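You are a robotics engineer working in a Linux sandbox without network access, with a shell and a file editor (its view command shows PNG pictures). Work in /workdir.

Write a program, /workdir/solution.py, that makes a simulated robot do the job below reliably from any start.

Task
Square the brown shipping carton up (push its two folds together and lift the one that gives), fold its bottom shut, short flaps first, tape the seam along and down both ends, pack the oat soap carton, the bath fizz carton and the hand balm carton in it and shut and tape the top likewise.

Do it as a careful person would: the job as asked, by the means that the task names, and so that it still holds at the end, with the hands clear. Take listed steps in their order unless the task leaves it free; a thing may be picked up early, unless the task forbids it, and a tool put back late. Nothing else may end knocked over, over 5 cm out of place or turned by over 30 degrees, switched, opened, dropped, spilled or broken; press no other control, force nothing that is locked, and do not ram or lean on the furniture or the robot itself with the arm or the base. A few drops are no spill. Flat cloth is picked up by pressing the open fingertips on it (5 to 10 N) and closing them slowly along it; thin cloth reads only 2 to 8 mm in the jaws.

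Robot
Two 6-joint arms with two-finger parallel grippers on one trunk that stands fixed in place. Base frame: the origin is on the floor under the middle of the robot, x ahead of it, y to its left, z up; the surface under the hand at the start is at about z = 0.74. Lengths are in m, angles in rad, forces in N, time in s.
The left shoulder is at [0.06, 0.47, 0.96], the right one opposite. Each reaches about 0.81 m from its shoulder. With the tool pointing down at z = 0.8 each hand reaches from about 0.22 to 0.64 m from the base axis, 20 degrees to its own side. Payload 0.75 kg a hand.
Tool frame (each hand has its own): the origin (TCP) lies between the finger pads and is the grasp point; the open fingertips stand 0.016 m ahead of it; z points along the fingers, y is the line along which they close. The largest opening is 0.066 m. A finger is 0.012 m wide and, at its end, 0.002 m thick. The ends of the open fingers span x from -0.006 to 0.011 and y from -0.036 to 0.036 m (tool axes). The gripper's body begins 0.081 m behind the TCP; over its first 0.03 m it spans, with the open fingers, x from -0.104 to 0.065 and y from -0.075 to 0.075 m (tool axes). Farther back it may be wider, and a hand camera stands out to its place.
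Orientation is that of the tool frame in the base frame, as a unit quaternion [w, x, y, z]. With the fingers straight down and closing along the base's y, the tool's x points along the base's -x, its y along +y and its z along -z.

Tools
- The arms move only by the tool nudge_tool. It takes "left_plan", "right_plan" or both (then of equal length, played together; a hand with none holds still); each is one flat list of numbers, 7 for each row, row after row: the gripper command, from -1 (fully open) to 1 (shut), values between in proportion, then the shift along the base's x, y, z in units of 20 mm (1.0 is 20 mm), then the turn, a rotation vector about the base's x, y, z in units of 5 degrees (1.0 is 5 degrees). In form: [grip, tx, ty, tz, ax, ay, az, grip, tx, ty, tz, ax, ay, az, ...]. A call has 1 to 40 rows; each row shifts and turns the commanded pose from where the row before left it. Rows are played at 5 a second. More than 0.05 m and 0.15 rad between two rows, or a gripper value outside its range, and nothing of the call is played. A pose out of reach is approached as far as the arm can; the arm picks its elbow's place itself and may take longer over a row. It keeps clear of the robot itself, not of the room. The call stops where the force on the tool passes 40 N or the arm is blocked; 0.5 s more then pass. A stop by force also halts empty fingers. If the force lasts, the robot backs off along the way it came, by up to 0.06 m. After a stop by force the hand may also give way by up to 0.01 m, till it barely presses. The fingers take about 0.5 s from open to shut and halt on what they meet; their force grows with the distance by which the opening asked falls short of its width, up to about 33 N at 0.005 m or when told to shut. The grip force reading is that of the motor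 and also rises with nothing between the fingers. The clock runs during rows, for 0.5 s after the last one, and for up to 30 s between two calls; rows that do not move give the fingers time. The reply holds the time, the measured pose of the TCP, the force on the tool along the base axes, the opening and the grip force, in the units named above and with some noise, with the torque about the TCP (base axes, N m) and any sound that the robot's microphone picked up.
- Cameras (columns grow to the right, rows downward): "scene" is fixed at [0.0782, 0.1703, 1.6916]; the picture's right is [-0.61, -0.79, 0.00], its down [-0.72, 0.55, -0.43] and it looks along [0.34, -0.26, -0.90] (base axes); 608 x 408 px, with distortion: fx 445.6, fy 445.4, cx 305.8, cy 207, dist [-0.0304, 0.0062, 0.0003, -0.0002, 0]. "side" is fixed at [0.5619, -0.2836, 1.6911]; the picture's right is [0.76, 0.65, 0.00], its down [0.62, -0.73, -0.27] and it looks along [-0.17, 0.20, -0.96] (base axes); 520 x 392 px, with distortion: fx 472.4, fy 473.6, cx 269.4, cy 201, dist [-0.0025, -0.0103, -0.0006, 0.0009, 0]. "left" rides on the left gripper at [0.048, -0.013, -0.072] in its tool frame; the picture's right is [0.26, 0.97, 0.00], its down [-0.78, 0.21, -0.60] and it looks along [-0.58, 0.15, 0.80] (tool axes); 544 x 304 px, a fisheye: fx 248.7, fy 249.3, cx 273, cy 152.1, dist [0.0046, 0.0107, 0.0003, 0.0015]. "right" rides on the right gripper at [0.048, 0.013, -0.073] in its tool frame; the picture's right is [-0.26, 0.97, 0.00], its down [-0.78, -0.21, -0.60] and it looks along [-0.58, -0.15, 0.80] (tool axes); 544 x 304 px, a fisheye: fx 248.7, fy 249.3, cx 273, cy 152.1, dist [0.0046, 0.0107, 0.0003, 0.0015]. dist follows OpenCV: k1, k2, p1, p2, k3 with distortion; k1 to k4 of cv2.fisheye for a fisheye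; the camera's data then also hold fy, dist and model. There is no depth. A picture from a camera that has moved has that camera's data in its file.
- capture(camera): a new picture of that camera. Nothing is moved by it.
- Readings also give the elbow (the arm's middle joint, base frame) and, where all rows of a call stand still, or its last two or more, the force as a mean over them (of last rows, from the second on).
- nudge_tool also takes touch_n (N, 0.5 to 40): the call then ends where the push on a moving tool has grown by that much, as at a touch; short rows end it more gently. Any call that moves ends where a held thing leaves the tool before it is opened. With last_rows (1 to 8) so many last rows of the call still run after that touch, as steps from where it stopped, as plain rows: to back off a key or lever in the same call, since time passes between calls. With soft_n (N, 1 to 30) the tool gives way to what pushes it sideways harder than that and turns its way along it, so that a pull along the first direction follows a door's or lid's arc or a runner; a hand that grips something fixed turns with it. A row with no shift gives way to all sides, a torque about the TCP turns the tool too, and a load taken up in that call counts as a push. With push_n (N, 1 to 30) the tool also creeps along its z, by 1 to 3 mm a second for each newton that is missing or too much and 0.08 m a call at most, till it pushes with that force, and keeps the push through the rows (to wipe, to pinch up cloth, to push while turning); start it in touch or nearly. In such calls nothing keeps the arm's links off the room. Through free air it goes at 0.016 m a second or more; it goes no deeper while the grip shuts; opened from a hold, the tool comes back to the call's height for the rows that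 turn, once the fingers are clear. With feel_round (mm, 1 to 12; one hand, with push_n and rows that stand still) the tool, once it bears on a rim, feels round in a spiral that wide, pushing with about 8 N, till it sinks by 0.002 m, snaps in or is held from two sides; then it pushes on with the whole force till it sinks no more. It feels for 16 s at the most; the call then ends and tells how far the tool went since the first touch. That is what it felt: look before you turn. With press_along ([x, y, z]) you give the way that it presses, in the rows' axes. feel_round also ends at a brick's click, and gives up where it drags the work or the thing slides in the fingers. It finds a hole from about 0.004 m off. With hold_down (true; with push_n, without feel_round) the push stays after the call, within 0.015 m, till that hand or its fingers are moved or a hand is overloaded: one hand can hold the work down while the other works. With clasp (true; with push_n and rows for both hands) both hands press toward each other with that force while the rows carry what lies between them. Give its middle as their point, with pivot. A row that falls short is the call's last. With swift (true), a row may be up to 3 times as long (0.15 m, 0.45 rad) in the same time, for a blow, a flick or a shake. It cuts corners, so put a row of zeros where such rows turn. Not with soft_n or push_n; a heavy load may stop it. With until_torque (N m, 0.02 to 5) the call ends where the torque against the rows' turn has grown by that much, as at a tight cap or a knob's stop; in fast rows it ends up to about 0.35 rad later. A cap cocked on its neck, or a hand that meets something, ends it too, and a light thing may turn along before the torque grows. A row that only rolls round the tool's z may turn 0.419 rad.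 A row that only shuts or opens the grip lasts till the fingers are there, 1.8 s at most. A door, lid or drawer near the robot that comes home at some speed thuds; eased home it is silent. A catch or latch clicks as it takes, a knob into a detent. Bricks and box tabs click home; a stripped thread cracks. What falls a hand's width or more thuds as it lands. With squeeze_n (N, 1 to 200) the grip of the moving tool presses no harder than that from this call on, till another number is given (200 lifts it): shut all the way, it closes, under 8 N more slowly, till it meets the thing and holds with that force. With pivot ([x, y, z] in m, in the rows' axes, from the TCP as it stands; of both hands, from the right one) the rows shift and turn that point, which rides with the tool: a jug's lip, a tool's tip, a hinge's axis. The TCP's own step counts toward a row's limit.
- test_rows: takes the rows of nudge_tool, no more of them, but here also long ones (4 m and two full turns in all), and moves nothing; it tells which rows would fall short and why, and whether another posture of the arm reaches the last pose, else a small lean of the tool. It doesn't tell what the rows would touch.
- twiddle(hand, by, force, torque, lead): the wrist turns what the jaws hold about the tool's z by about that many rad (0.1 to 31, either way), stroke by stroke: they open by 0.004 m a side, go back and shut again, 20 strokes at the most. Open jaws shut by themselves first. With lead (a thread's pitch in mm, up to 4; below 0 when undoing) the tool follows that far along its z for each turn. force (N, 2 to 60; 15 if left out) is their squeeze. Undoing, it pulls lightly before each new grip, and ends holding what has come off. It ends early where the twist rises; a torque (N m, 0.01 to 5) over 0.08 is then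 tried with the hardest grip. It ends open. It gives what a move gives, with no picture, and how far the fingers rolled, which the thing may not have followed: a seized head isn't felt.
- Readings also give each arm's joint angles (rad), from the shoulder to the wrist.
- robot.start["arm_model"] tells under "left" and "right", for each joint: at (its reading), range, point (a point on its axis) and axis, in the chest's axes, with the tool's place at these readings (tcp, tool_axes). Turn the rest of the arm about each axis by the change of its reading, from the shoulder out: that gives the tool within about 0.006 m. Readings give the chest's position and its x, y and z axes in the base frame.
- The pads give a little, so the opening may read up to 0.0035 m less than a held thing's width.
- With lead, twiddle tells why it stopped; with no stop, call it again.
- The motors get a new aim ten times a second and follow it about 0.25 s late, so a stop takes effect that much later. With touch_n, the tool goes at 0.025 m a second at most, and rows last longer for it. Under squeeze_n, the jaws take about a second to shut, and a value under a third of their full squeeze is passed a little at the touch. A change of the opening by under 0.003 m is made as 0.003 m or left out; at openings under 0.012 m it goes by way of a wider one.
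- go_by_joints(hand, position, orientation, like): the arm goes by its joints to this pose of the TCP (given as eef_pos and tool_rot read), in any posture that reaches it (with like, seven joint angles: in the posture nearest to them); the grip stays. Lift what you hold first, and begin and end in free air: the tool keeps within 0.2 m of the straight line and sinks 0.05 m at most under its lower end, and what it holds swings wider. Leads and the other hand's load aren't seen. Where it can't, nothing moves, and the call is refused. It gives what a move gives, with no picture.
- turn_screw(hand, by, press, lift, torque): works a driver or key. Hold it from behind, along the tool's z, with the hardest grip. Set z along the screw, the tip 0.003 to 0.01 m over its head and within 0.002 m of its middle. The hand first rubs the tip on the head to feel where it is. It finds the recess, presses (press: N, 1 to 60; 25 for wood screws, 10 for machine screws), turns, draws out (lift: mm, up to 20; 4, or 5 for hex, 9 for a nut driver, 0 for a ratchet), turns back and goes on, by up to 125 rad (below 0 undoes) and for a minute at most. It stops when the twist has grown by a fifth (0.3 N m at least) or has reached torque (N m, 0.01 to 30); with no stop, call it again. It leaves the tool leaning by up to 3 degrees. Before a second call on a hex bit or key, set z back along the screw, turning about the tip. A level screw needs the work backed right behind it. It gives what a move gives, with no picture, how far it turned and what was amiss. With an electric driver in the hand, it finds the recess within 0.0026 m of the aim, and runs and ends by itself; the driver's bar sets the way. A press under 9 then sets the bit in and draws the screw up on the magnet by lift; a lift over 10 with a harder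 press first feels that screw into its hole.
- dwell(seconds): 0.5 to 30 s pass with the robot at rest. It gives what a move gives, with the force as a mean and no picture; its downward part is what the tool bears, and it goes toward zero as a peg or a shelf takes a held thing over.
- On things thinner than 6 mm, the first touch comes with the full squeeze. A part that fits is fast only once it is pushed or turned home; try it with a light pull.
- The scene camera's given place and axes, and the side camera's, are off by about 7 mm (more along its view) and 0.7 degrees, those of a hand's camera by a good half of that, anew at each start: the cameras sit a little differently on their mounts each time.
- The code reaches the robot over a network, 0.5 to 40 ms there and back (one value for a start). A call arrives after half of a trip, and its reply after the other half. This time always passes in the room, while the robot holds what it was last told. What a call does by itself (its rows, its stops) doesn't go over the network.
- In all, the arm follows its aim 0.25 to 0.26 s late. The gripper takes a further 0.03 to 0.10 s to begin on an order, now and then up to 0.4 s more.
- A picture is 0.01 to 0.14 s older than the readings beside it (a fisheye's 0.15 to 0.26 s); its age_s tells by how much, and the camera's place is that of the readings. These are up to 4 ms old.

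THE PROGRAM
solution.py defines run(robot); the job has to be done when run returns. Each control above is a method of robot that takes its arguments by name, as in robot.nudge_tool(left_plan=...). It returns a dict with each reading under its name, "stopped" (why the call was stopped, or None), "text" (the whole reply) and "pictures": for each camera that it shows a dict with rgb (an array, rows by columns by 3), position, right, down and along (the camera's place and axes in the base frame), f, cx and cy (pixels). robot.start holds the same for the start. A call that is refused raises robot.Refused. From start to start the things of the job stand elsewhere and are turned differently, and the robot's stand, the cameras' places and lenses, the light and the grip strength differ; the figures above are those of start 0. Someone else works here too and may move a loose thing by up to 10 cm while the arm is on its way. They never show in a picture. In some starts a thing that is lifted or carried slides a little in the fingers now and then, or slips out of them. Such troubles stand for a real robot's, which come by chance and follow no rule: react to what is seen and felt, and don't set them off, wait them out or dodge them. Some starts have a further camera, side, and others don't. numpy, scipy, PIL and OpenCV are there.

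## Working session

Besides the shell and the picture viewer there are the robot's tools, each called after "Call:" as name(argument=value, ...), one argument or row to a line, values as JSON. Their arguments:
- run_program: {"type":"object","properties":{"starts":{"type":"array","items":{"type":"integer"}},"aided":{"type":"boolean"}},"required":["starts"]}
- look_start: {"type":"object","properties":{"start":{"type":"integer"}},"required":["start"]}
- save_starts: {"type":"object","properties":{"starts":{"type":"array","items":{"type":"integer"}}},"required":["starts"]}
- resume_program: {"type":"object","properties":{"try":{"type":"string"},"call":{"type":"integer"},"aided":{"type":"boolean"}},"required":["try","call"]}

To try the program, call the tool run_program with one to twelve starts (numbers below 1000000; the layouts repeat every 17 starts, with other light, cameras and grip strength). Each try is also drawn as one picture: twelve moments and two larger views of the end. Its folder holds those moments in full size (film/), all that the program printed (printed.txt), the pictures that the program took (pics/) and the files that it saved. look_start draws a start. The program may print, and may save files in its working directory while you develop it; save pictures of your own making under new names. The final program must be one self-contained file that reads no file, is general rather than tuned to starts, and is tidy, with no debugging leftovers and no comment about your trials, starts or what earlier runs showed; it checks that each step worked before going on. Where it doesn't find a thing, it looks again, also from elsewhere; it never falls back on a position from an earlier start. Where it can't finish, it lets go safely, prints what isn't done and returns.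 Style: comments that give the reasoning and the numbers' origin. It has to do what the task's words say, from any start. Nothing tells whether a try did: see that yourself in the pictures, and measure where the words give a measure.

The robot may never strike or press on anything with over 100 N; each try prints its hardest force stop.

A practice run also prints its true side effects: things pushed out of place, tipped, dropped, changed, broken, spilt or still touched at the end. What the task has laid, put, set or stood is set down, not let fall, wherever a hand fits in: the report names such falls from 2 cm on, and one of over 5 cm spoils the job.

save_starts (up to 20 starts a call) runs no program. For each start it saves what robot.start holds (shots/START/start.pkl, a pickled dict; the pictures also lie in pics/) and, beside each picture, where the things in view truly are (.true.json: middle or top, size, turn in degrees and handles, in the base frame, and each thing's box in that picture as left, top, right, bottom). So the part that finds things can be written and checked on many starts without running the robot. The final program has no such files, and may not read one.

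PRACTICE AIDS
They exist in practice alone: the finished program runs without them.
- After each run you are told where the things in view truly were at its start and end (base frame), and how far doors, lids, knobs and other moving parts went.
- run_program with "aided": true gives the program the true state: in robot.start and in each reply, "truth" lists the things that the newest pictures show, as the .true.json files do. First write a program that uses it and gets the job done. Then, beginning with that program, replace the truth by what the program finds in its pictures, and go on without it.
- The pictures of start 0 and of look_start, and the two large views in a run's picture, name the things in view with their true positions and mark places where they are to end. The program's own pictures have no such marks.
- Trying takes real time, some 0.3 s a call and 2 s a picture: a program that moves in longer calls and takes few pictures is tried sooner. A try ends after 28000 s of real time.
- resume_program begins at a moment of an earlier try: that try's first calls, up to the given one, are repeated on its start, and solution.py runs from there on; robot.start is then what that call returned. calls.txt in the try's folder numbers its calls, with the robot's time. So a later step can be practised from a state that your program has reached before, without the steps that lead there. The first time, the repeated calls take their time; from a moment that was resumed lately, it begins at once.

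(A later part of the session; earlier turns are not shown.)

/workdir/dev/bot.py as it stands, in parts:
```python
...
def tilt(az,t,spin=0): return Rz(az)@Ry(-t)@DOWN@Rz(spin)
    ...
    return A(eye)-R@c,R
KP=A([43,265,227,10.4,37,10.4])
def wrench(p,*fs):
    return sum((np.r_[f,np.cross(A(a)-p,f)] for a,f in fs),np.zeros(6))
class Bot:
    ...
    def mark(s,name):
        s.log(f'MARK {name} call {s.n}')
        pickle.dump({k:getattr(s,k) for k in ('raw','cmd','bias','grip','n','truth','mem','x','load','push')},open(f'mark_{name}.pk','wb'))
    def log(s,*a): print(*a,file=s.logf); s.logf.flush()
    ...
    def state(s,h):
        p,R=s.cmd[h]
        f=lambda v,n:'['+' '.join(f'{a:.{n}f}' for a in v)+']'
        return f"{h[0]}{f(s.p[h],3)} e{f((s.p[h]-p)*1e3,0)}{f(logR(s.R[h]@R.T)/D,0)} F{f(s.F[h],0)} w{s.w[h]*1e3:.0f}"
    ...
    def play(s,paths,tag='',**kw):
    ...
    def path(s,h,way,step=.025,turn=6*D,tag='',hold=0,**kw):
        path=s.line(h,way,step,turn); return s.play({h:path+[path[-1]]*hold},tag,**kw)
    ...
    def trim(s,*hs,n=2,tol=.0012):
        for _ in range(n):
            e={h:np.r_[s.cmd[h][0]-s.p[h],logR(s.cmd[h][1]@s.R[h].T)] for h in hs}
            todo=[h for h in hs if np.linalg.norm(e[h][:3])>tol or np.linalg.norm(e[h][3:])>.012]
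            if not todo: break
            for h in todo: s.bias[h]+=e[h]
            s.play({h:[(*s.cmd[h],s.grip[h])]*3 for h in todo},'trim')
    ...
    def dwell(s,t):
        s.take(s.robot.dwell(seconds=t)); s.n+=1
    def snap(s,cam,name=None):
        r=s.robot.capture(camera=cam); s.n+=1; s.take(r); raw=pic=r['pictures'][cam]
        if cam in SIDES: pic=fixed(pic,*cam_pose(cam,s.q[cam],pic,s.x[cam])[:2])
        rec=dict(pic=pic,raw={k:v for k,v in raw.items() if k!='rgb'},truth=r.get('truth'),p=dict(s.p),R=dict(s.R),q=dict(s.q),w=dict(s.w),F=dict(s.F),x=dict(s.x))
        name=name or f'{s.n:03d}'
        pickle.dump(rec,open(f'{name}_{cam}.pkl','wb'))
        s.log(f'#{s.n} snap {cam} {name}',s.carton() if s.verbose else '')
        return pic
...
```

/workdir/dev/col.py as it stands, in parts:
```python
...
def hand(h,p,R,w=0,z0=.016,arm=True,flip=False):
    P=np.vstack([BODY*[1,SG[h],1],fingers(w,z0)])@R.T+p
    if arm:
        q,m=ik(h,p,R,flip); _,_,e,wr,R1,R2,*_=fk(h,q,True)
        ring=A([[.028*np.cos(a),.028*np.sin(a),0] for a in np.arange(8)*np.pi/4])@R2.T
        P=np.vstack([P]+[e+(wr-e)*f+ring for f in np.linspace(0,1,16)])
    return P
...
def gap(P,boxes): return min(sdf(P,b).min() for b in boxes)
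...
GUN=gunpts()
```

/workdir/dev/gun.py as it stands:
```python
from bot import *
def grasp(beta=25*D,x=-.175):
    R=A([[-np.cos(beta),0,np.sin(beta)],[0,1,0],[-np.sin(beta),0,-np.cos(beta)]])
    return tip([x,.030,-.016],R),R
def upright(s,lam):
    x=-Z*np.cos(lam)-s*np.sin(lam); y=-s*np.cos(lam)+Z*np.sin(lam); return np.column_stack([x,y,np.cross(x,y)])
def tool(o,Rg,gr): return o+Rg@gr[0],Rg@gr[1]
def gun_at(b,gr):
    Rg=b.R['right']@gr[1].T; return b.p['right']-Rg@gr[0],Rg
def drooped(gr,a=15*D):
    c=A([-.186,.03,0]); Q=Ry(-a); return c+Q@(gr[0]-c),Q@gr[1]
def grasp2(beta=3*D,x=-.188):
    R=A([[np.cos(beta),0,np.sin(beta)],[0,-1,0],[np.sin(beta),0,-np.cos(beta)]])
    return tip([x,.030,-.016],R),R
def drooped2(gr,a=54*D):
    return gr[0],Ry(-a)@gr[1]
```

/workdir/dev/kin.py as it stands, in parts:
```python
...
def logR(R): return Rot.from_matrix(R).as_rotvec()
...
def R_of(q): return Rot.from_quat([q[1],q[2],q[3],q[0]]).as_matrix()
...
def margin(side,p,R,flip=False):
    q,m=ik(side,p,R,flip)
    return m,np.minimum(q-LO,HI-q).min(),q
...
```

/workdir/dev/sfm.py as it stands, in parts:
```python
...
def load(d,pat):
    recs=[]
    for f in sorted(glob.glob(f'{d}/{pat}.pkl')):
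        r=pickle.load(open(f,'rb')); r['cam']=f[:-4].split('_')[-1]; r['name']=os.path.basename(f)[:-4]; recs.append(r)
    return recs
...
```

```bash
cd /workdir; grep -n "force\|F " runs/031_start8/log.txt | head -20 | cut -c1-220; python3 - <<'E'
import sys; sys.path.insert(0,'dev')
from bot import *
d=pickle.load(open('runs/031_start8/id.pk','rb'))
print(d[0][5])
for h,qc,q,F,T,_ in d[:32:2]+d[32::3]:
    print(h[0],((qc-q)/D).round(2),(-jac(h,q).T@np.r_[F,T]).round(2),F.round())
E
```

```text
38:#76  t159 l[0.330 0.449 0.754] e[0 0 0][0 0 0] F[-2 -0 3] w0 | r[0.300 -0.359 0.755] e[0 0 0][0 0 0] F[0 0 0] w0 row 2 (right hand): F passed its limit at 46 N (t
39:#79  t164 l[0.330 0.449 0.754] e[0 0 0][0 0 0] F[-1 0 1] w0 | r[0.300 -0.359 0.755] e[0 0 0][0 0 0] F[-4 -2 6] w0 row 2 (left hand): F passed its limit at 53 N (th
40:#82  t168 l[0.331 0.448 0.754] e[0 0 0][0 0 0] F[-2 1 10] w0 | r[0.300 -0.359 0.755] e[0 0 0][0 0 0] F[-1 -3 9] w0 row 1 (right hand): F passed its limit at 49 N (t
45:#93  t193 l[0.330 0.442 0.752] e[0 0 0][0 0 0] F[-2 -1 9] w0 | r[0.298 -0.368 0.753] e[0 0 0][0 0 0] F[-2 -1 9] w0 row 2 (right hand): F passed its limit at 41 N (t
46:#96  t197 l[0.329 0.442 0.752] e[0 0 0][0 0 0] F[-1 1 6] w0 | r[0.298 -0.368 0.752] e[0 0 0][0 0 0] F[0 -1 9] w0 row 1 (right hand): F passed its limit at 57 N (t
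47:#99  t201 l[0.330 0.442 0.751] e[0 0 0][0 0 0] F[-11 -10 32] w0 | r[0.298 -0.368 0.753] e[0 0 0][0 0 0] F[-2 -1 8] w0 row 2 (right hand): F passed its limit at 48 N (t
48:#102  t206 l[0.330 0.442 0.751] e[0 0 0][0 0 0] F[-0 -1 8] w0 | r[0.298 -0.369 0.752] e[0 0 0][0 0 0] F[-3 -2 11] w0 row 2 (right hand): F passed its limit at 41 N (t
49:#105  t210 l[0.330 0.442 0.752] e[0 0 0][0 0 0] F[-2 1 1] w0 | r[0.299 -0.368 0.753] e[0 0 0][0 0 0] F[-4 -2 8] w0 row 2 (right hand): F passed its limit at 60 N (t
57:#121  t250 l[0.329 0.455 0.752] e[0 0 0][0 0 0] F[-2 -0 10] w0 | r[0.299 -0.353 0.753] e[0 0 0][0 0 0] F[-1 -0 8] w0 row 1 (left hand): F passed its limit at 46 N (th
58:#124  t254 l[0.329 0.455 0.752] e[0 0 0][0 0 0] F[-3 1 9] w0 | r[0.299 -0.353 0.753] e[0 0 0][0 0 0] F[-1 -1 7] w0 row 2 (right hand): F passed its limit at 44 N (t
59:#127  t258 l[0.329 0.455 0.752] e[0 0 0][0 0 0] F[-2 0 8] w0 | r[0.299 -0.354 0.753] e[0 0 0][0 0 0] F[-2 -2 2] w0 row 2 (left hand): F passed its limit at 49 N (th
60:#130  t262 l[0.329 0.455 0.752] e[0 0 0][0 0 0] F[-2 1 9] w0 | r[0.299 -0.353 0.752] e[0 0 0][0 0 0] F[-2 1 9] w0 row 2 (left hand): F passed its limit at 46 N (th
67:#141  t289 l[0.310 0.450 0.756] e[0 0 0][0 0 0] F[-3 -1 4] w0 | r[0.293 -0.358 0.832] e[0 0 0][0 0 0] F[2 1 -1] w0 row 7 (left hand): F passed its limit at 67 N (th
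69:#144  t293 l[0.310 0.451 0.756] e[0 0 0][0 0 0] F[-2 0 6] w0 | r[0.293 -0.357 0.800] e[0 0 0][0 0 0] F[1 1 -2] w0 row 5 (left hand): F passed its limit at 56 N (th
71:#147  t298 l[0.310 0.451 0.756] e[0 0 0][0 0 0] F[-8 1 14] w0 | r[0.294 -0.354 0.787] e[0 0 0][0 0 0] F[1 1 -2] w0 row 3 (left hand): F passed its limit at 50 N (th
73:#150  t302 l[0.310 0.451 0.756] e[0 0 0][0 0 0] F[-6 -0 11] w0 | r[0.292 -0.362 0.777] e[0 0 0][0 0 0] F[-0 -1 -3] w0 row 3 (left hand): F passed its limit at 50 N (th right hand out of reach, approached as far as the
75:#153  t306 l[0.309 0.451 0.756] e[0 0 0][0 0 0] F[-3 0 4] w0 | r[0.294 -0.359 0.769] e[0 0 0][0 0 0] F[2 0 -3] w0 row 3 (left hand): F passed its limit at 54 N (th right hand out of reach, approached as far as the arm
time: 9.3
left_eef_pos: [0.3499, 0.4629, 0.993]
left_tool_rot: [0.06, -0.184, 0.979, -0.061]
left_wrist_force: [1.8, -0.4, 0.1]
left_mean force: [1.81, 0.08, 0.09]
left_ft_torque: [0.03, 0.06, -0.02]
left_width: 0.0
left_grasp_force: 23.1
left_joint angles: [-0.047, -0.288, 0.0, 2.112, 0.113, 1.183, 0.288]
left_elbow: [0.032, 0.469, 1.265]
right_eef_pos: [0.3064, -0.2473, 1.0723]
right_tool_rot: [0.178, 0.794, -0.568, 0.119]
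right_wrist_force: [1.3, 1.8, 0.4]
right_mean force: [1.78, 2.53, 0.72]
right_ft_torque: [0.04, -0.05, 0.01]
right_width: 0.0
right_grasp_force: 24.2
right_joint angles: [0.888, 0.119, 0.0, 1.443, -0.274, 1.92, -1.061]
right_elbow: [0.12, -0.3969, 1.2509]
chest position: [-0.0, -0.0, 0.9599]
chest axes: [[1.0, 0.0, 0.0], [0.0, 1.0, 0.0], [0.0, 0.0, 1.0]]
l [ 0.27 -0.01  0.4  -0.53 -0.68  0.35] [ 0.02 -0.09  0.46  0.02  0.3   0.02] [2. 0. 0.]
l [-0.46 -0.5   1.07  1.25 -1.01 -0.56] [-0.01 -0.2  -0.72  0.07 -0.53 -0.01] [-3.  0. -1.]
l [-0.43 -0.42  1.26  0.8  -0.66 -1.13] [ 0.14 -0.1   0.51  0.01  0.43 -0.01] [ 2. -0. -0.]
l [ 0.15  0.1  -0.19 -0.43  0.02 -0.88] [-0.38 -0.1  -0.68  0.14 -0.5  -0.  ] [-3. -1. -1.]
l [ 0.14 -0.75 -0.07 -0.92  0.27  0.89] [-0.01 -0.08  0.74 -0.01  0.46 -0.01] [ 2. -2.  0.]
l [ 0.96 -0.78  1.08 -1.19 -1.47  1.08] [ 0.12  0.03  0.6  -0.01  0.41 -0.01] [ 1. -1.  0.]
l [ 0.38  0.47  0.1  -0.89 -0.6   0.54] [-0.06 -0.01 -0.57 -0.1  -0.29  0.01] [-2.  1. -0.]
l [ 0.17 -0.66  0.74 -0.44 -1.04 -0.57] [ 0.22 -0.08  0.48 -0.03  0.29  0.02] [1. 1. 1.]
l [ 0.65  0.95  0.44 -1.28 -1.37  1.13] [ 0.11  0.21  0.2   0.   -0.   -0.02] [-0.  0.  1.]
l [-0.31  0.22  0.04 -0.05 -0.28  0.22] [-0.02 -0.21 -0.19 -0.03  0.12  0.03] [ 0.  0. -1.]
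l [ 0.63 -0.82  1.6  -1.14 -1.62  0.88] [ 0.18 -0.21 -0.82 -0.1  -0.46  0.02] [-1.  2. -1.]
l [ 0.36 -0.76  0.87 -0.74 -0.85  0.89] [ 0.   -0.07  0.52  0.    0.34 -0.  ] [ 2. -1.  0.]
l [ 0.06  0.37 -0.64 -0.32  0.22 -0.03] [-0.25 -0.27 -0.95  0.11 -0.68  0.01] [-4.  0. -1.]
l [ 0.09 -0.53  0.14 -0.4  -0.19  0.28] [ 0.07  0.04  0.88 -0.02  0.55 -0.  ] [ 3. -0.  0.]
l [-0.38 -0.2   0.66  1.13  0.31 -1.64] [ 0.34 -0.24  0.47 -0.11  0.42 -0.  ] [ 2. -1. -1.]
l [ 0.01 -0.23  0.29  0.01 -0.16  0.37] [ 0.01  0.02  0.74  0.09  0.41 -0.04] [ 2. -2.  1.]
l [ 0.51  1.54 -0.32 -1.58 -0.81  1.85] [-0.06  0.38  0.33  0.05  0.05  0.06] [ 0. -0.  1.]
r [ 0.43  1.72 -0.67 -1.8  -0.47  2.38] [ 0.09  1.98  0.68  0.05 -0.21  0.04] [-0. -1.  8.]
l [ 0.04 -0.08  0.   -0.16  0.08  0.13] [ 0.    0.29 -0.3   0.06 -0.2   0.05] [-1.  0.  2.]
r [-0.09 -0.1   0.01 -0.09  0.07  0.06] [-0.2   0.78 -0.4  -0.07 -0.45 -0.  ] [-2. -0.  5.]
l [-0.   -0.68 -0.6  -0.09  1.01 -0.38] [ 0.01 -0.47 -0.33 -0.01  0.04 -0.02] [ 0. -0. -2.]
r [-0.79  0.24  0.9   2.99 -0.52 -3.51] [-0.09  0.08 -0.21  0.08 -0.17  0.04] [-1. -0.  1.]
l [ 0.3   0.03  0.09 -0.42 -0.04  0.65] [ 0.08  1.03 -0.21  0.17 -0.65  0.04] [-1.  1.  5.]
r [ 0.08  0.01 -0.03  0.11  0.06 -0.15] [-0.08  0.7  -0.37  0.07 -0.55 -0.02] [-1. -0.  4.]
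l [-0.05 -0.    0.14  0.06 -0.08 -0.09] [ 0.1  -0.02 -0.81 -0.1  -0.37  0.04] [-2.  1.  2.]
r [-0.11 -0.63 -0.45  0.21  0.54 -0.29] [-0.03 -0.42 -0.44  0.14  0.11 -0.01] [-0.  0. -2.]
l [-0.14  0.92 -0.38 -0.28 -1.19 -0.22] [ 0.64  5.36 -1.58  0.29 -3.39  0.03] [-9.  3. 28.]
r [ 0.03  0.02 -0.18  0.04  0.13 -0.01] [-0.11  1.24 -0.28  0.02 -0.93 -0.02] [-1. -0.  6.]
l [ 0.05 -0.07 -0.02 -0.3   0.08  0.29] [ 0.29  1.44 -0.12  0.07 -0.73  0.  ] [-2.  1.  7.]
r [-0.02  0.15 -0.2   0.14  0.14 -0.01] [-0.4   1.91  0.41 -0.01 -0.88 -0.06] [-1.  2.  8.]
l [-0.11 -0.06 -0.14  7.86  0.1  -7.99] [-0.04  0.27  0.3  -0.    0.08 -0.  ] [-0. -0.  1.]
r [ 0.04 -0.05 -0.05  0.27  0.04 -0.11] [-0.02 -0.12  0.17  0.04  0.15  0.01] [ 1.  0. -1.]
l [   0.03   -0.      0.08 -180.01   79.22 -179.88] [-0.2   1.36 -1.42  0.07  0.25  0.02] [-5. -1. 10.]
r [0.   0.02 0.11 0.04 0.09 0.08] [-0.01 -0.47 -0.26 -0.05  0.25 -0.04] [-0.  0. -2.]
l [  -0.03   -0.1     0.16 -180.93   10.79  180.61] [-0.25 -0.16 -0.18  0.05 -0.16  0.04] [-0. -1. -1.]
```

```bash
cd /workdir; python3 - <<'E'
import sys,re; sys.path.insert(0,'dev')
from bot import *
d=pickle.load(open('runs/031_start8/id.pk','rb'))
for h,qc,q,F,T,t in d[:32:2]+d[1:20:2]:
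    g=lambda k:A(eval(re.search(h+'_'+k+r': (\[.*\])',t).group(1)))
    p,R=g('eef_pos'),R_of(g('tool_rot')); pf,Rf=fk(h,q); pc,Rc=fk(h,qc)
    print(h[0],'read-fk',((p-pf)*1e3).round(1),(logR(R@Rf.T)/D).round(1),'read-cmd',((p-pc)*1e3).round(1),(logR(R@Rc.T)/D).round(1),'in tool',((p-pc)@R*1e3).round(1),(logR(R@Rc.T)@R/D).round(1))
E
```

```text
l read-fk [-0.2  0.2  0.7] [0. 0. 0.] read-cmd [-0.5 -0.3  2.7] [-0.5  0.3  0. ] in tool [ 0.3 -0.4 -2.7] [ 0.3  0.4 -0.1]
l read-fk [-0.3  0.6 -0.4] [0.2 0.2 0.1] read-cmd [-0.1  1.1  0.2] [1.4 0.8 0.1] in tool [-1.  -0.3 -0.4] [-0.2 -1.6 -0.1]
l read-fk [-0.1  0.1  0.4] [ 0. -0.  0.] read-cmd [3.  0.5 3.4] [ 1.2 -0.1  0.1] in tool [ 0.3 -1.1 -4.4] [-0.  -1.  -0.6]
l read-fk [ 0.4 -0.1  0.2] [-0.  -0.1 -0. ] read-cmd [ 0.1 -0.3  1. ] [-0.5  0.4  0.8] in tool [ 0.1 -0.8 -0.5] [ 0.5 -0.1 -0.9]
l read-fk [-0.4 -0.3 -0. ] [-0.  -0.   0.1] read-cmd [-0.1 -1.5 -6.4] [ 0.   0.7 -0.3] in tool [ 3.2 -0.   5.7] [0.2 0.7 0. ]
l read-fk [-0.1  0.   0. ] [ 0.   0.1 -0. ] read-cmd [2.  0.1 1.4] [-0.   1.4 -0. ] in tool [-0.2  2.1 -1.2] [ 1.3 -0.  -0.4]
l read-fk [ 0.1 -0.4  0.4] [0.1 0.  0.1] read-cmd [-2.  -0.2  3.7] [-0.7  0.7  0.2] in tool [ 2.2 -1.6 -3.1] [ 1.  -0.   0.1]
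l read-fk [0.1 0.1 0.3] [-0.1 -0.1  0.1] read-cmd [ 0.8 -0.   2.4] [-1.2  0.3  0.1] in tool [-1.8 -0.8 -1.6] [ 1.   0.1 -0.7]
l read-fk [ 0.2 -0.2  0.7] [ 0. -0.  0.] read-cmd [-0.7 -0.7  7.4] [-0.9 -0.3 -0.1] in tool [-2.  -1.6 -7. ] [ 0.8 -0.4 -0.2]
l read-fk [0.1 0.1 0.1] [ 0.1 -0.  -0. ] read-cmd [-0.6 -1.1  1.1] [ 0.   0.1 -0.4] in tool [ 0.9  0.3 -1.4] [ 0.1 -0.1  0.4]
l read-fk [-0.2 -0.1  0. ] [-0.  -0.   0.1] read-cmd [0.  0.  1.2] [0.2 1.6 0.6] in tool [ 0.5 -0.1 -1.1] [ 1.4 -1.1  0.1]
l read-fk [0.4 0.1 0.2] [-0.  -0.1  0.1] read-cmd [ 1.4 -1.3  0.8] [-0.5  1.  -0.3] in tool [-1.7  0.1 -1.3] [1.  0.4 0.5]
l read-fk [-0.   0.4  0.4] [0.2 0.  0.1] read-cmd [-1.5 -0.1  0.8] [-0.1  0.1  0.2] in tool [ 1.7 -0.  -0.3] [ 0.2  0.1 -0.2]
l read-fk [ 0.   0.4 -0. ] [-0.  0.  0.] read-cmd [ 0.1 -0.3 -2.9] [-0.4  0.6 -0.1] in tool [-0.1 -0.2  2.9] [0.1 0.7 0. ]
l read-fk [0.4 0.3 0.1] [ 0.  -0.   0.2] read-cmd [ 2.  -0.3 -1.2] [ 1.4 -0.1  0.5] in tool [-1.5 -1.8  0.1] [-0.1 -1.2 -0.9]
l read-fk [-0.4  0.2 -0.2] [0.  0.  0.1] read-cmd [ 0.3 -0.5  0.1] [ 0.3  0.1 -0.2] in tool [-0.3 -0.5 -0. ] [-0.2  0.1  0.3]
r read-fk [0.1 0.4 0.4] [ 0.1 -0.   0. ] read-cmd [ 1.   3.6 -0.9] [-0.9  2.2 -0.4] in tool [-3.2 -2.1 -0.7] [-2.3  0.2 -0.5]
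r read-fk [ 0.5 -0.3 -0. ] [-0.1  0.  -0.1] read-cmd [-1.  -0.6  3.9] [-0.3 -0.7 -0.1] in tool [ 2.1 -0.1 -3.5] [-0.3 -0.7 -0.2]
r read-fk [ 0.1 -0.2  0.2] [0. 0. 0.] read-cmd [2.1 1.2 4. ] [1.4 0.3 0.1] in tool [-1.7  2.3 -3.8] [-1.4  0.4 -0.1]
r read-fk [-0.1  0.6 -0.1] [0.1 0.  0. ] read-cmd [-2.  -0.2  0.6] [1.  1.8 0. ] in tool [ 1.5  1.2 -0.9] [-2.   0.2 -0.5]
r read-fk [-0.3  0.5  0.3] [ 0.1 -0.  -0.1] read-cmd [ 0.5  1.1 -0.5] [0.8 0.9 0.4] in tool [-0.4  1.3  0.3] [-0.9  0.8 -0.5]
r read-fk [ 0.3 -0.5  0.1] [-0. -0. -0.] read-cmd [-1.2 -1.9  5.1] [-0.7  1.6 -0.4] in tool [ 1.2  1.7 -5.2] [-1.7 -0.4  0.3]
r read-fk [-0.1  0.7 -0.5] [0.1 0.1 0. ] read-cmd [-1.8  1.2 -5.2] [-0.3  3.  -0.3] in tool [-3.3 -0.4  4.5] [-2.4 -1.8 -0.6]
r read-fk [-0.1  0.  -0.3] [-0. -0.  0.] read-cmd [-1.4 -1.2  3.6] [-0.1  1.7  0.4] in tool [ 1.  -1.9 -3.4] [-1.6  0.2 -0.5]
r read-fk [-0.1 -0.4  0.1] [-0.  -0.  -0.1] read-cmd [-2.2  1.7  0.9] [1.  0.9 0.6] in tool [ 1.8  1.2 -1.9] [-1.1  0.2 -0.9]
r read-fk [-0.1  0.5  0.6] [ 0.1  0.  -0. ] read-cmd [-0.5 -2.   2.8] [-1.1  1.9 -0. ] in tool [ 1.4  0.9 -3. ] [-2.2  0.   0.1]
```

```bash
cd /workdir
sed -i 's/KP=A(\[43,265,227,10.4,37,10.4\])/KP=A([68,220,260,54,86,13])/' dev/bot.py
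cat > solution.py <<'E'
import sys; sys.path.insert(0,'/workdir/dev')
from col import *
MARK='/workdir/runs/029_start8/mark_up.pk'
def frame(b,z):
    t=b.truth['C']; yaw=t['yaw']*D; o=A([*t['centre'][:2],z])+Rz(yaw)@A([0,.077,0])
    b.mem.update(o=o,yaw=yaw); b.log('frame',o,yaw/D); Rc=Rz(yaw)
    return yaw,Rc,lambda u,v,z:o+Rc@A([u,v,z])
def run(robot):
    b=Bot(robot,None,MARK); b.verbose=False
    yaw,Rc,P=frame(b,.917); b.mem['obs']={}; s=-Rc[:,0]; U=Rc[:,0]
    a=51.5*D; Rg=A([[np.cos(a),0,np.sin(a)],[0,-1,0],[np.sin(a),0,-np.cos(a)]]); og=A([.042,-.014,.038])-Rg@A([-.1487,.0523,0])
    gr=b.mem['gr']=(-Rg.T@og,Rg.T)
    b.load['right']=(og+Rg@A([-.115,.045,0]),4.5); b.bias['right'][:]*=.5
    def see(n,cams=('scene',)):
        for c in cams: b.snap(c,n)
        t=b.truth['red tape gun']; oo,RR=gun_at(b,gr); c=b.truth['C']
        b.log('   nose',(oo-P(0,0,0))@Rc*1e3//1,'err',(A(t['centre'])-(oo+RR@A([-.1487,.0523,0])))@Rc*1e3//1,(A(t['handles'][0])-(oo+RR@A([-.242,.035,0])))@Rc*1e3//1,'F',(b.F['right']@Rc).round(),'C',(A(c['centre'])-P(0,-.077,-.051))@Rc*1e3//1,c['yaw'])
    cur=[A([.17,-.03,0,0,0])]
    def go(*way,tag='',step=.005,**k):
        rows=[]
        for w in way:
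            w=A(w,float); d=w-cur[0]; n=int(max(1,np.ceil(max(np.hypot(*d[:2])/step,abs(d[2])/2.5,np.hypot(*d[3:])/1.5))))
            for j in range(1,n+1):
                u,z,lam,fu,fz=cur[0]+d*j/n; p,R=tool(P(u,0,z),upright(s,lam*D),gr)
                rows.append((p,R,1,wrench(p,(P(u,0,z),fu*U+fz*Z))))
            cur[0]=w
        return b.play({'right':rows+rows[-1:]},tag,**k)
    go((.15,-.045,0,0,0),tag='near'); see('a'); b.trim('right'); see('a'); b.mark('near')
    go((.126,-.045,0,0,0),(.126,-.045,0,-7,0),tag='press'); see('b')
    go((.126,-.02,0,-7,2),tag='up'); see('c')
    go((.126,-.004,0,-7,2),tag='up'); see('c')
    for t in A([20,50,90])*D: go((.114+.012*np.cos(t),.002+.012*np.sin(t),0,-6*np.cos(t)-2*np.sin(t),-7*np.sin(t)+2*np.cos(t)),tag='corner',step=.003); see('d')
    go((.09,.014,0,-2,-7),tag='top'); see('e',('left','scene')); b.mark('top')
    go((.05,.014,0,-2,-7),tag='top',push_n=5,press_along=[0,0,-1]); see('f',('left','side','scene'))
    b.dwell(1); b.log(b.state('right'))
E
python3 dev/dry.py 2>&1 | tail -3
```

```text
corner r: reach 90 joint 59 q5 67 dq 0 tab 392 plat 382 hh 116
top r: reach 94 joint 59 q5 65 dq 1 tab 394 plat 372 hh 93
top r: reach 104 joint 61 q5 63 dq 1 tab 394 plat 353 hh 54
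```

Call:
resume_program(
  try="029_start8",
  call=198,
  aided=true,
)

```text
start 8: the program ran to its end; ended at 271 s after 25 calls; force stops 0; side effects: carton back bottom is still touched; carton front bottom is still touched; ct gun is still touched; picture: runs/032_start8/film.png
truly, at the start (base frame, m): brown shipping carton middle [0.401, -0.083, 0.742], turned -76.0 degrees; oat soap carton middle [0.41, 0.243, 0.764], turned -52.0 degrees; brown shipping carton inside top [0.358, -0.094, 0.818], turned -76.0 degrees; bath fizz carton middle [0.484, 0.281, 0.768], turned -52.0 degrees; hand balm carton middle [0.545, 0.334, 0.765], turned -52.0 degrees; green work board middle [0.48, 0.284, 0.744], turned -52.0 degrees; brown shipping carton left bottom flap middle [0.31, -0.069, 0.748], turned to 0.0 degrees (shut 90.0, open 0.0); brown shipping carton front bottom flap middle [0.315, -0.104, 0.742], turned to 0.0 degrees (shut 90.0, open 0.0); brown shipping carton left wall middle [0.392, -0.049, 0.748], turned to 2.0 degrees (shut 90.0, open 0.0); brown shipping carton left top flap middle [0.475, -0.028, 0.748], turned to 0.0 degrees (shut 90.0, open 0.0); brown shipping carton back bottom flap middle [0.351, -0.25, 0.751], turned to 0.0 degrees (shut 90.0, open 0.0); brown shipping carton front top flap middle [0.487, -0.062, 0.742], turned to 0.0 degrees (shut 90.0, open 0.0); brown shipping carton back wall middle [0.437, -0.228, 0.751], turned to 178.0 degrees (shut 90.0, open 0.0); brown shipping carton right bottom flap middle [0.363, -0.283, 0.744], turned to -0.0 degrees (shut 90.0, open 0.0); brown shipping carton right wall middle [0.446, -0.263, 0.744], turned to 2.0 degrees (shut 90.0, open 0.0); brown shipping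 carton back top flap middle [0.523, -0.207, 0.751], turned to 0.0 degrees (shut 90.0, open 0.0)
truly, at the end (base frame, m): brown shipping carton middle [0.312, -0.211, 0.866], turned -31.0 degrees; oat soap carton middle [0.41, 0.243, 0.764], turned -52.0 degrees; brown shipping carton inside top [0.352, -0.145, 0.911], turned -31.0 degrees; bath fizz carton middle [0.484, 0.281, 0.768], turned -52.0 degrees; hand balm carton middle [0.545, 0.334, 0.765], turned -52.0 degrees; brown shipping carton left bottom flap middle [0.287, -0.104, 0.913], turned to 90.3 degrees (shut 90.0, open 0.0); brown shipping carton back bottom flap middle [0.366, -0.109, 0.917], turned to 90.3 degrees (shut 90.0, open 0.0); brown shipping carton front bottom flap middle [0.332, -0.178, 0.917], turned to 90.3 degrees (shut 90.0, open 0.0); red tape gun middle [0.434, -0.192, 1.072], turned 97.0 degrees; brown shipping carton left wall middle [0.253, -0.085, 0.866], turned to 92.4 degrees (shut 90.0, open 0.0); brown shipping carton back wall middle [0.386, -0.076, 0.866], turned to 87.6 degrees (shut 90.0, open 0.0); brown shipping carton right bottom flap middle [0.411, -0.183, 0.912], turned to 91.5 degrees (shut 90.0, open 0.0); brown shipping carton left top flap middle [0.253, -0.085, 0.782], turned to 0.0 degrees (shut 90.0, open 0.0); brown shipping carton right wall middle [0.445, -0.202, 0.866], turned to 92.4 degrees (shut 90.0, open 0.0); brown shipping carton front top flap middle [0.312, -0.21, 0.778], turned to 1.4 degrees (shut 90.0, open 0.0); brown shipping carton right top flap middle [0.444, -0.202, 0.782], turned to -0.0 degrees (shut 90.0, open 0.0)
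truly, parts that move: brown shipping carton left bottom flap turns from 90 (shut) to 0 (open) degrees: 0 at the start, 0 to 90.3 on the way, 90.3 at the end; brown shipping carton front bottom flap turns from 90 (shut) to 0 (open) degrees: 0 at the start, 0 to 90.3 on the way, 90.3 at the end; brown shipping carton left wall turns from 90 (shut) to 0 (open) degrees: 2 at the start, 2 to 92.4 on the way, 92.4 at the end; brown shipping carton left top flap turns from 90 (shut) to 0 (open) degrees: 0 at the start, 0 to 0 on the way, 0 at the end; brown shipping carton back bottom flap turns from 90 (shut) to 0 (open) degrees: 0 at the start, 0 to 90.3 on the way, 90.3 at the end; brown shipping carton front top flap turns from 90 (shut) to 0 (open) degrees: 0 at the start, 0 to 1.4 on the way, 1.4 at the end; brown shipping carton back wall turns from 90 (shut) to 0 (open) degrees: 178 at the start, 87.6 to 178 on the way, 87.6 at the end; brown shipping carton right bottom flap turns from 90 (shut) to 0 (open) degrees: -0 at the start, -0 to 91.5 on the way, 91.5 at the end
```

```bash
cd /workdir; ./lg | grep -v snap; python3 mont.py last '[b-f]_scene,?_left,?_side' 4 0.75
```

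```text
frame [ 0.3527 -0.145   0.917 ] -31.0
#199 near t253 r[0.523 -0.233 1.080] e[4 1 3][0 -0 -0] F[5 0 -3] w22 
   nose [153.   5. -42.] err [-2.  0. -1.] [-1.  0.  0.] F [ 4.  3. -3.] C [0. 0. 0.] -31.0
#201 trim t254 r[0.520 -0.233 1.078] e[1 1 2][0 -0 0] F[4 1 -3] w22 
#202 trim t255 r[0.517 -0.233 1.076] e[-2 1 -0][-0 0 0] F[5 2 -3] w22 
   nose [147.  -1. -46.] err [-1.  0. -1.] [-1.  0.  0.] F [ 3.  4. -3.] C [0. 0. 0.] -31.0
MARK near call 203
#204 press t258 r[0.490 -0.214 1.077] e[-9 8 1][0 1 1] F[6 -2 -4] w22  heard: rip
   nose [110.   1. -44.] err [1. 1. 0.] [-4.  0. -1.] F [ 6.  2. -4.] C [0. 0. 0.] -31.0
#206 up t260 r[0.488 -0.213 1.102] e[-10 9 0][1 2 1] F[3 -3 -6] w22  heard: rip
   nose [106.   2. -19.] err [2. 1. 0.] [-5.  0. -2.] F [ 4. -1. -6.] C [-1. -1.  0.] -31.0
#208 up t261 r[0.487 -0.211 1.122] e[-11 11 4][2 2 0] F[4 -1 -2] w22  heard: rip
   nose [102.   5.   2.] err [ 2.  0. -1.] [-5.  0. -2.] F [ 4.  1. -2.] C [-1. -1.  0.] -31.0
#210 corner t263 r[0.477 -0.201 1.129] e[-20 21 1][2 4 -0] F[-1 -0 -6] w22 
   nose [81.  7. 10.] err [-1.  1. -3.] [-2.  0. -2.] F [-1. -1. -6.] C [-1. -1.  0.] -31.0
#212 corner t264 r[0.476 -0.202 1.128] e[-18 17 -5][2 4 0] F[-1 0 -5] w22 
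   nose [83.  2.  9.] err [-1.  1. -2.] [-2.  0. -2.] F [-1. -0. -5.] C [-1. -1.  0.] -31.0
#214 corner t266 r[0.479 -0.207 1.128] e[-9 9 -7][0 3 0] F[-0 1 -0] w22  heard: rip
   nose [93. -2.  8.] err [-2.  0. -3.] [-2.  1. -2.] F [-1.  1. -0.] C [-1. -1.  0.] -31.0
#216 top t267 r[0.462 -0.198 1.129] e[-5 5 -7][-0 2 0] F[4 1 -0] w22 
   nose [79. -3.  8.] err [-2.  1. -3.] [-2.  1. -2.] F [ 3.  3. -0.] C [-1. -1.  0.] -31.0
MARK top call 218
#219 top t270 r[0.427 -0.180 1.130] e[0 0 0][0 0 0] F[4 1 5] w22  heard: rip, rip
   nose [42. -1.  8.] err [-1.  2. -2.] [-1.  1. -3.] F [3. 2. 5.] C [-1. -1.  0.] -31.0
r[0.427 -0.180 1.130] e[-0 0 0][0 -0 0] F[3 1 5] w22
```

View /workdir/v/m.png

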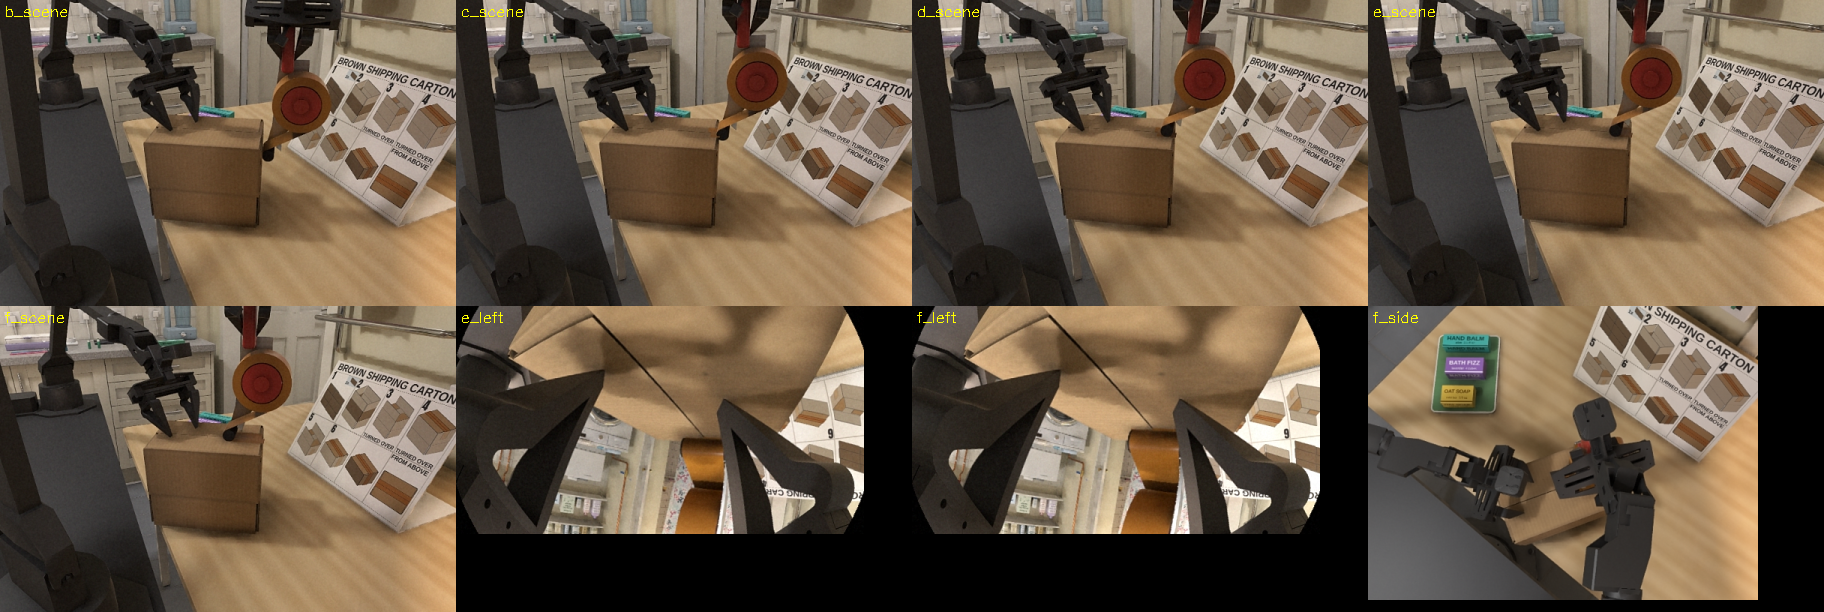

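```bash
cd /workdir
cat > solution.py <<'E'
import sys; sys.path.insert(0,'/workdir/dev')
from col import *
MARK='/workdir/runs/032_start8/mark_top.pk'
def frame(b,z):
    t=b.truth['C']; yaw=t['yaw']*D; o=A([*t['centre'][:2],z])+Rz(yaw)@A([0,.077,0])
    b.mem.update(o=o,yaw=yaw); b.log('frame',o,yaw/D); Rc=Rz(yaw)
    return yaw,Rc,lambda u,v,z:o+Rc@A([u,v,z])
def run(robot):
    b=Bot(robot,None,MARK); b.verbose=False
    yaw,Rc,P=frame(b,.917); b.mem['obs']={}; s=-Rc[:,0]; U=Rc[:,0]
    a=51.5*D; Rg=A([[np.cos(a),0,np.sin(a)],[0,-1,0],[np.sin(a),0,-np.cos(a)]]); og=A([.042,-.014,.038])-Rg@A([-.1415,.0505,0])
    gr=b.mem['gr']=(-Rg.T@og,Rg.T)
    def see(n,cams=('scene',)):
        for c in cams: b.snap(c,n)
        t=b.truth['red tape gun']; oo,RR=gun_at(b,gr); c=b.truth['C']
        b.log('   nose',(oo-P(0,0,0))@Rc*1e3//1,'err',(A(t['centre'])-(oo+RR@A([-.1415,.0505,0])))@Rc*1e3//1,(A(t['handles'][0])-(oo+RR@A([-.235,.033,0])))@Rc*1e3//1,'F',(b.F['right']@Rc).round(),'C',(A(c['centre'])-P(0,-.077,-.051))@Rc*1e3//1,c['yaw'])
    cur=[A([.088,.021,0,-2,-7])]
    def go(*way,tag='',step=.005,**k):
        rows=[]
        for w in way:
            w=A(w,float); d=w-cur[0]; n=int(max(1,np.ceil(max(np.hypot(*d[:2])/step,abs(d[2])/2.5,np.hypot(*d[3:])/1.5))))
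            for j in range(1,n+1):
                u,z,lam,fu,fz=cur[0]+d*j/n; p,R=tool(P(u,0,z),upright(s,lam*D),gr)
                rows.append((p,R,1,wrench(p,(P(u,0,z),fu*U+fz*Z))))
            cur[0]=w
        return b.play({'right':rows+rows[-1:]},tag,**k)
    go((.05,.016,0,-2,-8),tag='top'); see('a')
    RL=tilt(yaw-70*D,35*D)
    b.go('left',b.p['left']+.04*Z,step=.008,tag='lift'); b.go('left',tip(P(-.01,.12,.06),RL),RL,g=1,tag='away'); see('b',('side','scene'))
    go((-.02,.016,0,-2,-8),tag='top'); see('c')
    go((-.09,.016,0,-2,-8),tag='top'); see('c',('side','scene'))
    go((-.10,.016,50,-2,-8),tag='lean'); see('d',('side','scene'))
    b.go('left',tip(P(-.01,.012,.02),RL),hold=1,tag='over'); b.trim('left'); b.go('left',tip(P(-.01,.012,-.004),RL),step=.004,hold=2,tag='press'); see('e',('left','scene')); b.mark('edge')
    go((-.116,.016,50,-2,-7),(-.128,.008,50,-2,-2),tag='corner'); see('f')
    go((-.126,0,50,2,-2),(-.126,-.004,50,7,-2),tag='corner'); see('g')
    go((-.126,-.045,50,7,-2),tag='down'); see('h'); b.mark('down')
    for lam in (42,34,26): go((-.126,-.045,lam,7,-2),tag=f'cut{lam}'); see('i%d'%lam)
E
python3 dev/dry.py 2>&1 | tail -30
```

```text
top r: reach 107 joint 61 q5 62 dq 1 tab 389 plat 347 hh 53
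lift l: reach 68 joint 35 q5 41 dq 1 tab 194 plat 119 hh 53
away l: reach 38 joint 32 q5 45 dq 12 tab 221 plat 160 hh 45
top r: reach 124 joint 65 q5 58 dq 1 tab 389 plat 321 hh 69
top r: reach 143 joint 68 q5 56 dq 1 tab 389 plat 304 hh 63
lean r: reach 136 joint 46 q5 56 dq 5 tab 334 plat 219 hh 67
over l: reach 14 joint 19 q5 67 dq 5 tab 210 plat 192 hh 5
press l: reach 15 joint 19 q5 64 dq 1 tab 186 plat 173 hh 1
corner r: reach 123 joint 44 q5 80 dq 1 tab 329 plat 211 hh 5
corner r: reach 125 joint 44 q5 81 dq 0 tab 317 plat 199 hh 18
down r: reach 132 joint 45 q5 78 dq 1 tab 276 plat 158 hh 18
cut42 r: reach 149 joint 50 q5 72 dq 2 tab 281 plat 165 hh 7
cut34 r: reach 159 joint 56 q5 66 dq 2 tab 296 plat 193 hh 1
cut26 r: reach 168 joint 62 q5 59 dq 2 tab 310 plat 210 hh 3
```

```bash
cd /workdir; cat > /tmp/s1.py <<'E'
import sys; sys.path.insert(0,'/workdir/dev')
from col import *
a=51.5*D; Rg=A([[np.cos(a),0,np.sin(a)],[0,-1,0],[np.sin(a),0,-np.cos(a)]]); og=A([.042,-.014,.038])-Rg@A([-.1415,.0505,0]); gr=(-Rg.T@og,Rg.T)
for c,yaw,zt in (((.3527,-.145),-31*D,.917),((.34,-.18),-45*D,.917),((.34,-.18),-45*D,.85)):
    Rc=Rz(yaw); P=lambda u,v,z:A([*c,zt])+Rc@A([u,v,z]); s=-Rc[:,0]
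    pts=[]
    for u,z,lam in ((-.1,.014,50),(-.126,0,50),(-.126,-.045,50),(-.126,-.045,30)):
        p,R=tool(P(u,0,z),upright(s,lam*D),gr); pts+=[hand('right',p,R,.02),GUN@upright(s,lam*D).T+P(u,0,z)]
    T=cKDTree(np.vstack(pts)); res=[]
    for u in (-.02,0,.02,.04):
      for v in (.012,.035,.055):
        for az in (-40,-55,-70,-90):
          for t in (35,45,55):
            for sp in (0,90,-90):
                R=tilt(yaw+az*D,t*D,sp*D); p=tip(P(u,v,.002),R); m,j,q=margin('left',p,R)
                if m<.02 or j<.3 or abs(q[4])<.35: continue
                H=hand('left',p,R,0,-.01); g=T.query(H)[0].min(); g2=gap(H,[(P(0,0,-.05),Rc,[.228,.158,.104])])
                res.append((round(min(g,m),3),u,v,az,t,sp,round(g,3),round(m,3),round(g2,3),(q/D).round()))
    res.sort(key=lambda r:-r[0]); print(c,yaw/D,zt)
    for u in (-.02,0,.02,.04):
      for v in (.012,.035,.055):
        for r in [r for r in res if r[1]==u and r[2]==v][:1]: print(r)
E
python3 /tmp/s1.py | sed 's/np.float64//g'
```

```text
(0.3527, -0.145) -31.0 0.917
((0.015), -0.02, 0.012, -70, 55, 0, (0.015), (0.073), (0.001), array([ 53.,  42.,  68.,  60.,  45., -83.]))
((0.034), -0.02, 0.035, -70, 55, 0, (0.034), (0.082), (0.001), array([ 51.,  40.,  71.,  61.,  46., -86.]))
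((0.05), -0.02, 0.055, -70, 55, 0, (0.05), (0.088), (0.001), array([ 49.,  39.,  74.,  62.,  47., -89.]))
((0.018), 0, 0.012, -70, 55, 0, (0.018), (0.055), (0.001), array([ 52.,  46.,  60.,  57.,  47., -79.]))
((0.039), 0, 0.035, -70, 55, 0, (0.039), (0.063), (0.001), array([ 50.,  44.,  64.,  59.,  48., -83.]))
((0.058), 0, 0.055, -70, 55, 0, (0.058), (0.069), (0.001), array([ 48.,  43.,  66.,  60.,  49., -86.]))
((0.018), 0.02, 0.012, -70, 55, -90, (0.018), (0.037), (0.004), array([52., 51., 51., 54., 50., 15.]))
((0.038), 0.02, 0.035, -70, 55, 0, (0.038), (0.044), (0.001), array([ 49.,  48.,  55.,  56.,  51., -79.]))
((0.05), 0.02, 0.055, -70, 55, 0, (0.058), (0.05), (0.001), array([ 47.,  47.,  58.,  57.,  52., -82.]))
((0.02), 0.04, 0.012, -55, 45, -90, (0.02), (0.023), (0.009), array([56., 52., 43., 29., 48., 48.]))
((0.032), 0.04, 0.035, -55, 45, -90, (0.033), (0.032), (0.009), array([54., 49., 48., 31., 47., 43.]))
((0.044), 0.04, 0.055, -55, 55, -90, (0.044), (0.063), (0.004), array([50., 44., 64., 55., 36., 19.]))
(0.34, -0.18) -45.0 0.917
((0.003), -0.02, 0.012, -40, 35, 0, (0.003), (0.021), (0.012), array([ 62.,  50.,  42.,  15.,  56., -28.]))
((0.017), -0.02, 0.035, -55, 55, -90, (0.017), (0.057), (0.004), array([54., 45., 61., 57., 45., 12.]))
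((0.033), -0.02, 0.055, -55, 55, 0, (0.033), (0.06), (0.001), array([ 52.,  45.,  63.,  58.,  46., -80.]))
((0.004), 0, 0.012, -40, 45, -90, (0.004), (0.033), (0.009), array([61., 49., 49., 26., 43., 53.]))
((0.015), 0, 0.035, -55, 55, 0, (0.015), (0.038), (0.001), array([ 53.,  50.,  52.,  53.,  48., -73.]))
((0.034), 0, 0.055, -55, 55, 0, (0.034), (0.04), (0.001), array([ 51.,  50.,  53.,  54.,  49., -76.]))
((0.005), 0.02, 0.012, -40, 55, -90, (0.005), (0.041), (-0.006), array([59., 49., 54., 42., 32., 37.]))
((0.005), 0.02, 0.035, -40, 55, 0, (0.005), (0.046), (-0.0), array([ 57.,  48.,  56.,  46.,  33., -58.]))
((0.016), 0.02, 0.055, -40, 45, -90, (0.016), (0.024), (0.009), array([56., 52., 44., 28., 47., 49.]))
((0.029), 0.04, 0.055, -40, 55, -90, (0.029), (0.03), (0.004), array([54., 53., 48., 43., 37., 34.]))
(0.34, -0.18) -45.0 0.85
((0.003), -0.02, 0.012, -40, 55, -90, (0.003), (0.085), (0.004), array([60., 47., 73., 69., 22.,  8.]))
((0.017), -0.02, 0.035, -55, 55, -90, (0.017), (0.063), (0.004), array([54., 51., 64., 65., 41.,  1.]))
((0.033), -0.02, 0.055, -55, 55, 0, (0.033), (0.066), (0.001), array([ 52.,  50.,  65.,  65.,  42., -91.]))
((0.002), 0, 0.012, -40, 55, -90, (0.002), (0.066), (-0.001), array([60., 50., 65., 61., 24., 16.]))
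((0.006), 0, 0.035, -40, 55, 0, (0.006), (0.071), (-0.0), array([ 57.,  49.,  67.,  64.,  25., -78.]))
((0.012), 0, 0.055, -40, 55, 0, (0.012), (0.075), (0.001), array([ 55.,  48.,  69.,  66.,  27., -82.]))
((0.016), 0.02, 0.055, -40, 55, -90, (0.016), (0.056), (0.004), array([55., 53., 61., 59., 29., 16.]))
```

```bash
cd /workdir; python3 - <<'E'
s=open('solution.py').read()
s=s.replace("RL=tilt(yaw-70*D,35*D)","RL=tilt(yaw-70*D,48*D)").replace("tip(P(-.01,.12,.06),RL),RL,g=1","tip(P(-.01,.12,.06),RL),RL,g=-1").replace("P(-.01,.012,.02)","P(0,.045,.02)").replace("P(-.01,.012,-.004)","P(0,.045,-.006)")
open('solution.py','w').write(s)
E
python3 dev/dry.py 2>&1 | tail -12
```

```text
away l: reach 68 joint 36 q5 41 dq 13 tab 219 plat 148 hh 51
top r: reach 124 joint 65 q5 58 dq 1 tab 389 plat 321 hh 91
top r: reach 143 joint 68 q5 56 dq 1 tab 389 plat 304 hh 84
lean r: reach 136 joint 46 q5 56 dq 5 tab 334 plat 219 hh 84
over l: reach 49 joint 27 q5 54 dq 3 tab 201 plat 183 hh 37
press l: reach 50 joint 25 q5 51 dq 1 tab 175 plat 169 hh 35
corner r: reach 123 joint 44 q5 80 dq 1 tab 329 plat 211 hh 39
corner r: reach 125 joint 44 q5 81 dq 0 tab 317 plat 199 hh 48
down r: reach 132 joint 45 q5 78 dq 1 tab 276 plat 158 hh 46
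cut42 r: reach 149 joint 50 q5 72 dq 2 tab 281 plat 165 hh 39
cut34 r: reach 159 joint 56 q5 66 dq 2 tab 296 plat 193 hh 29
cut26 r: reach 168 joint 62 q5 59 dq 2 tab 310 plat 210 hh 19
```

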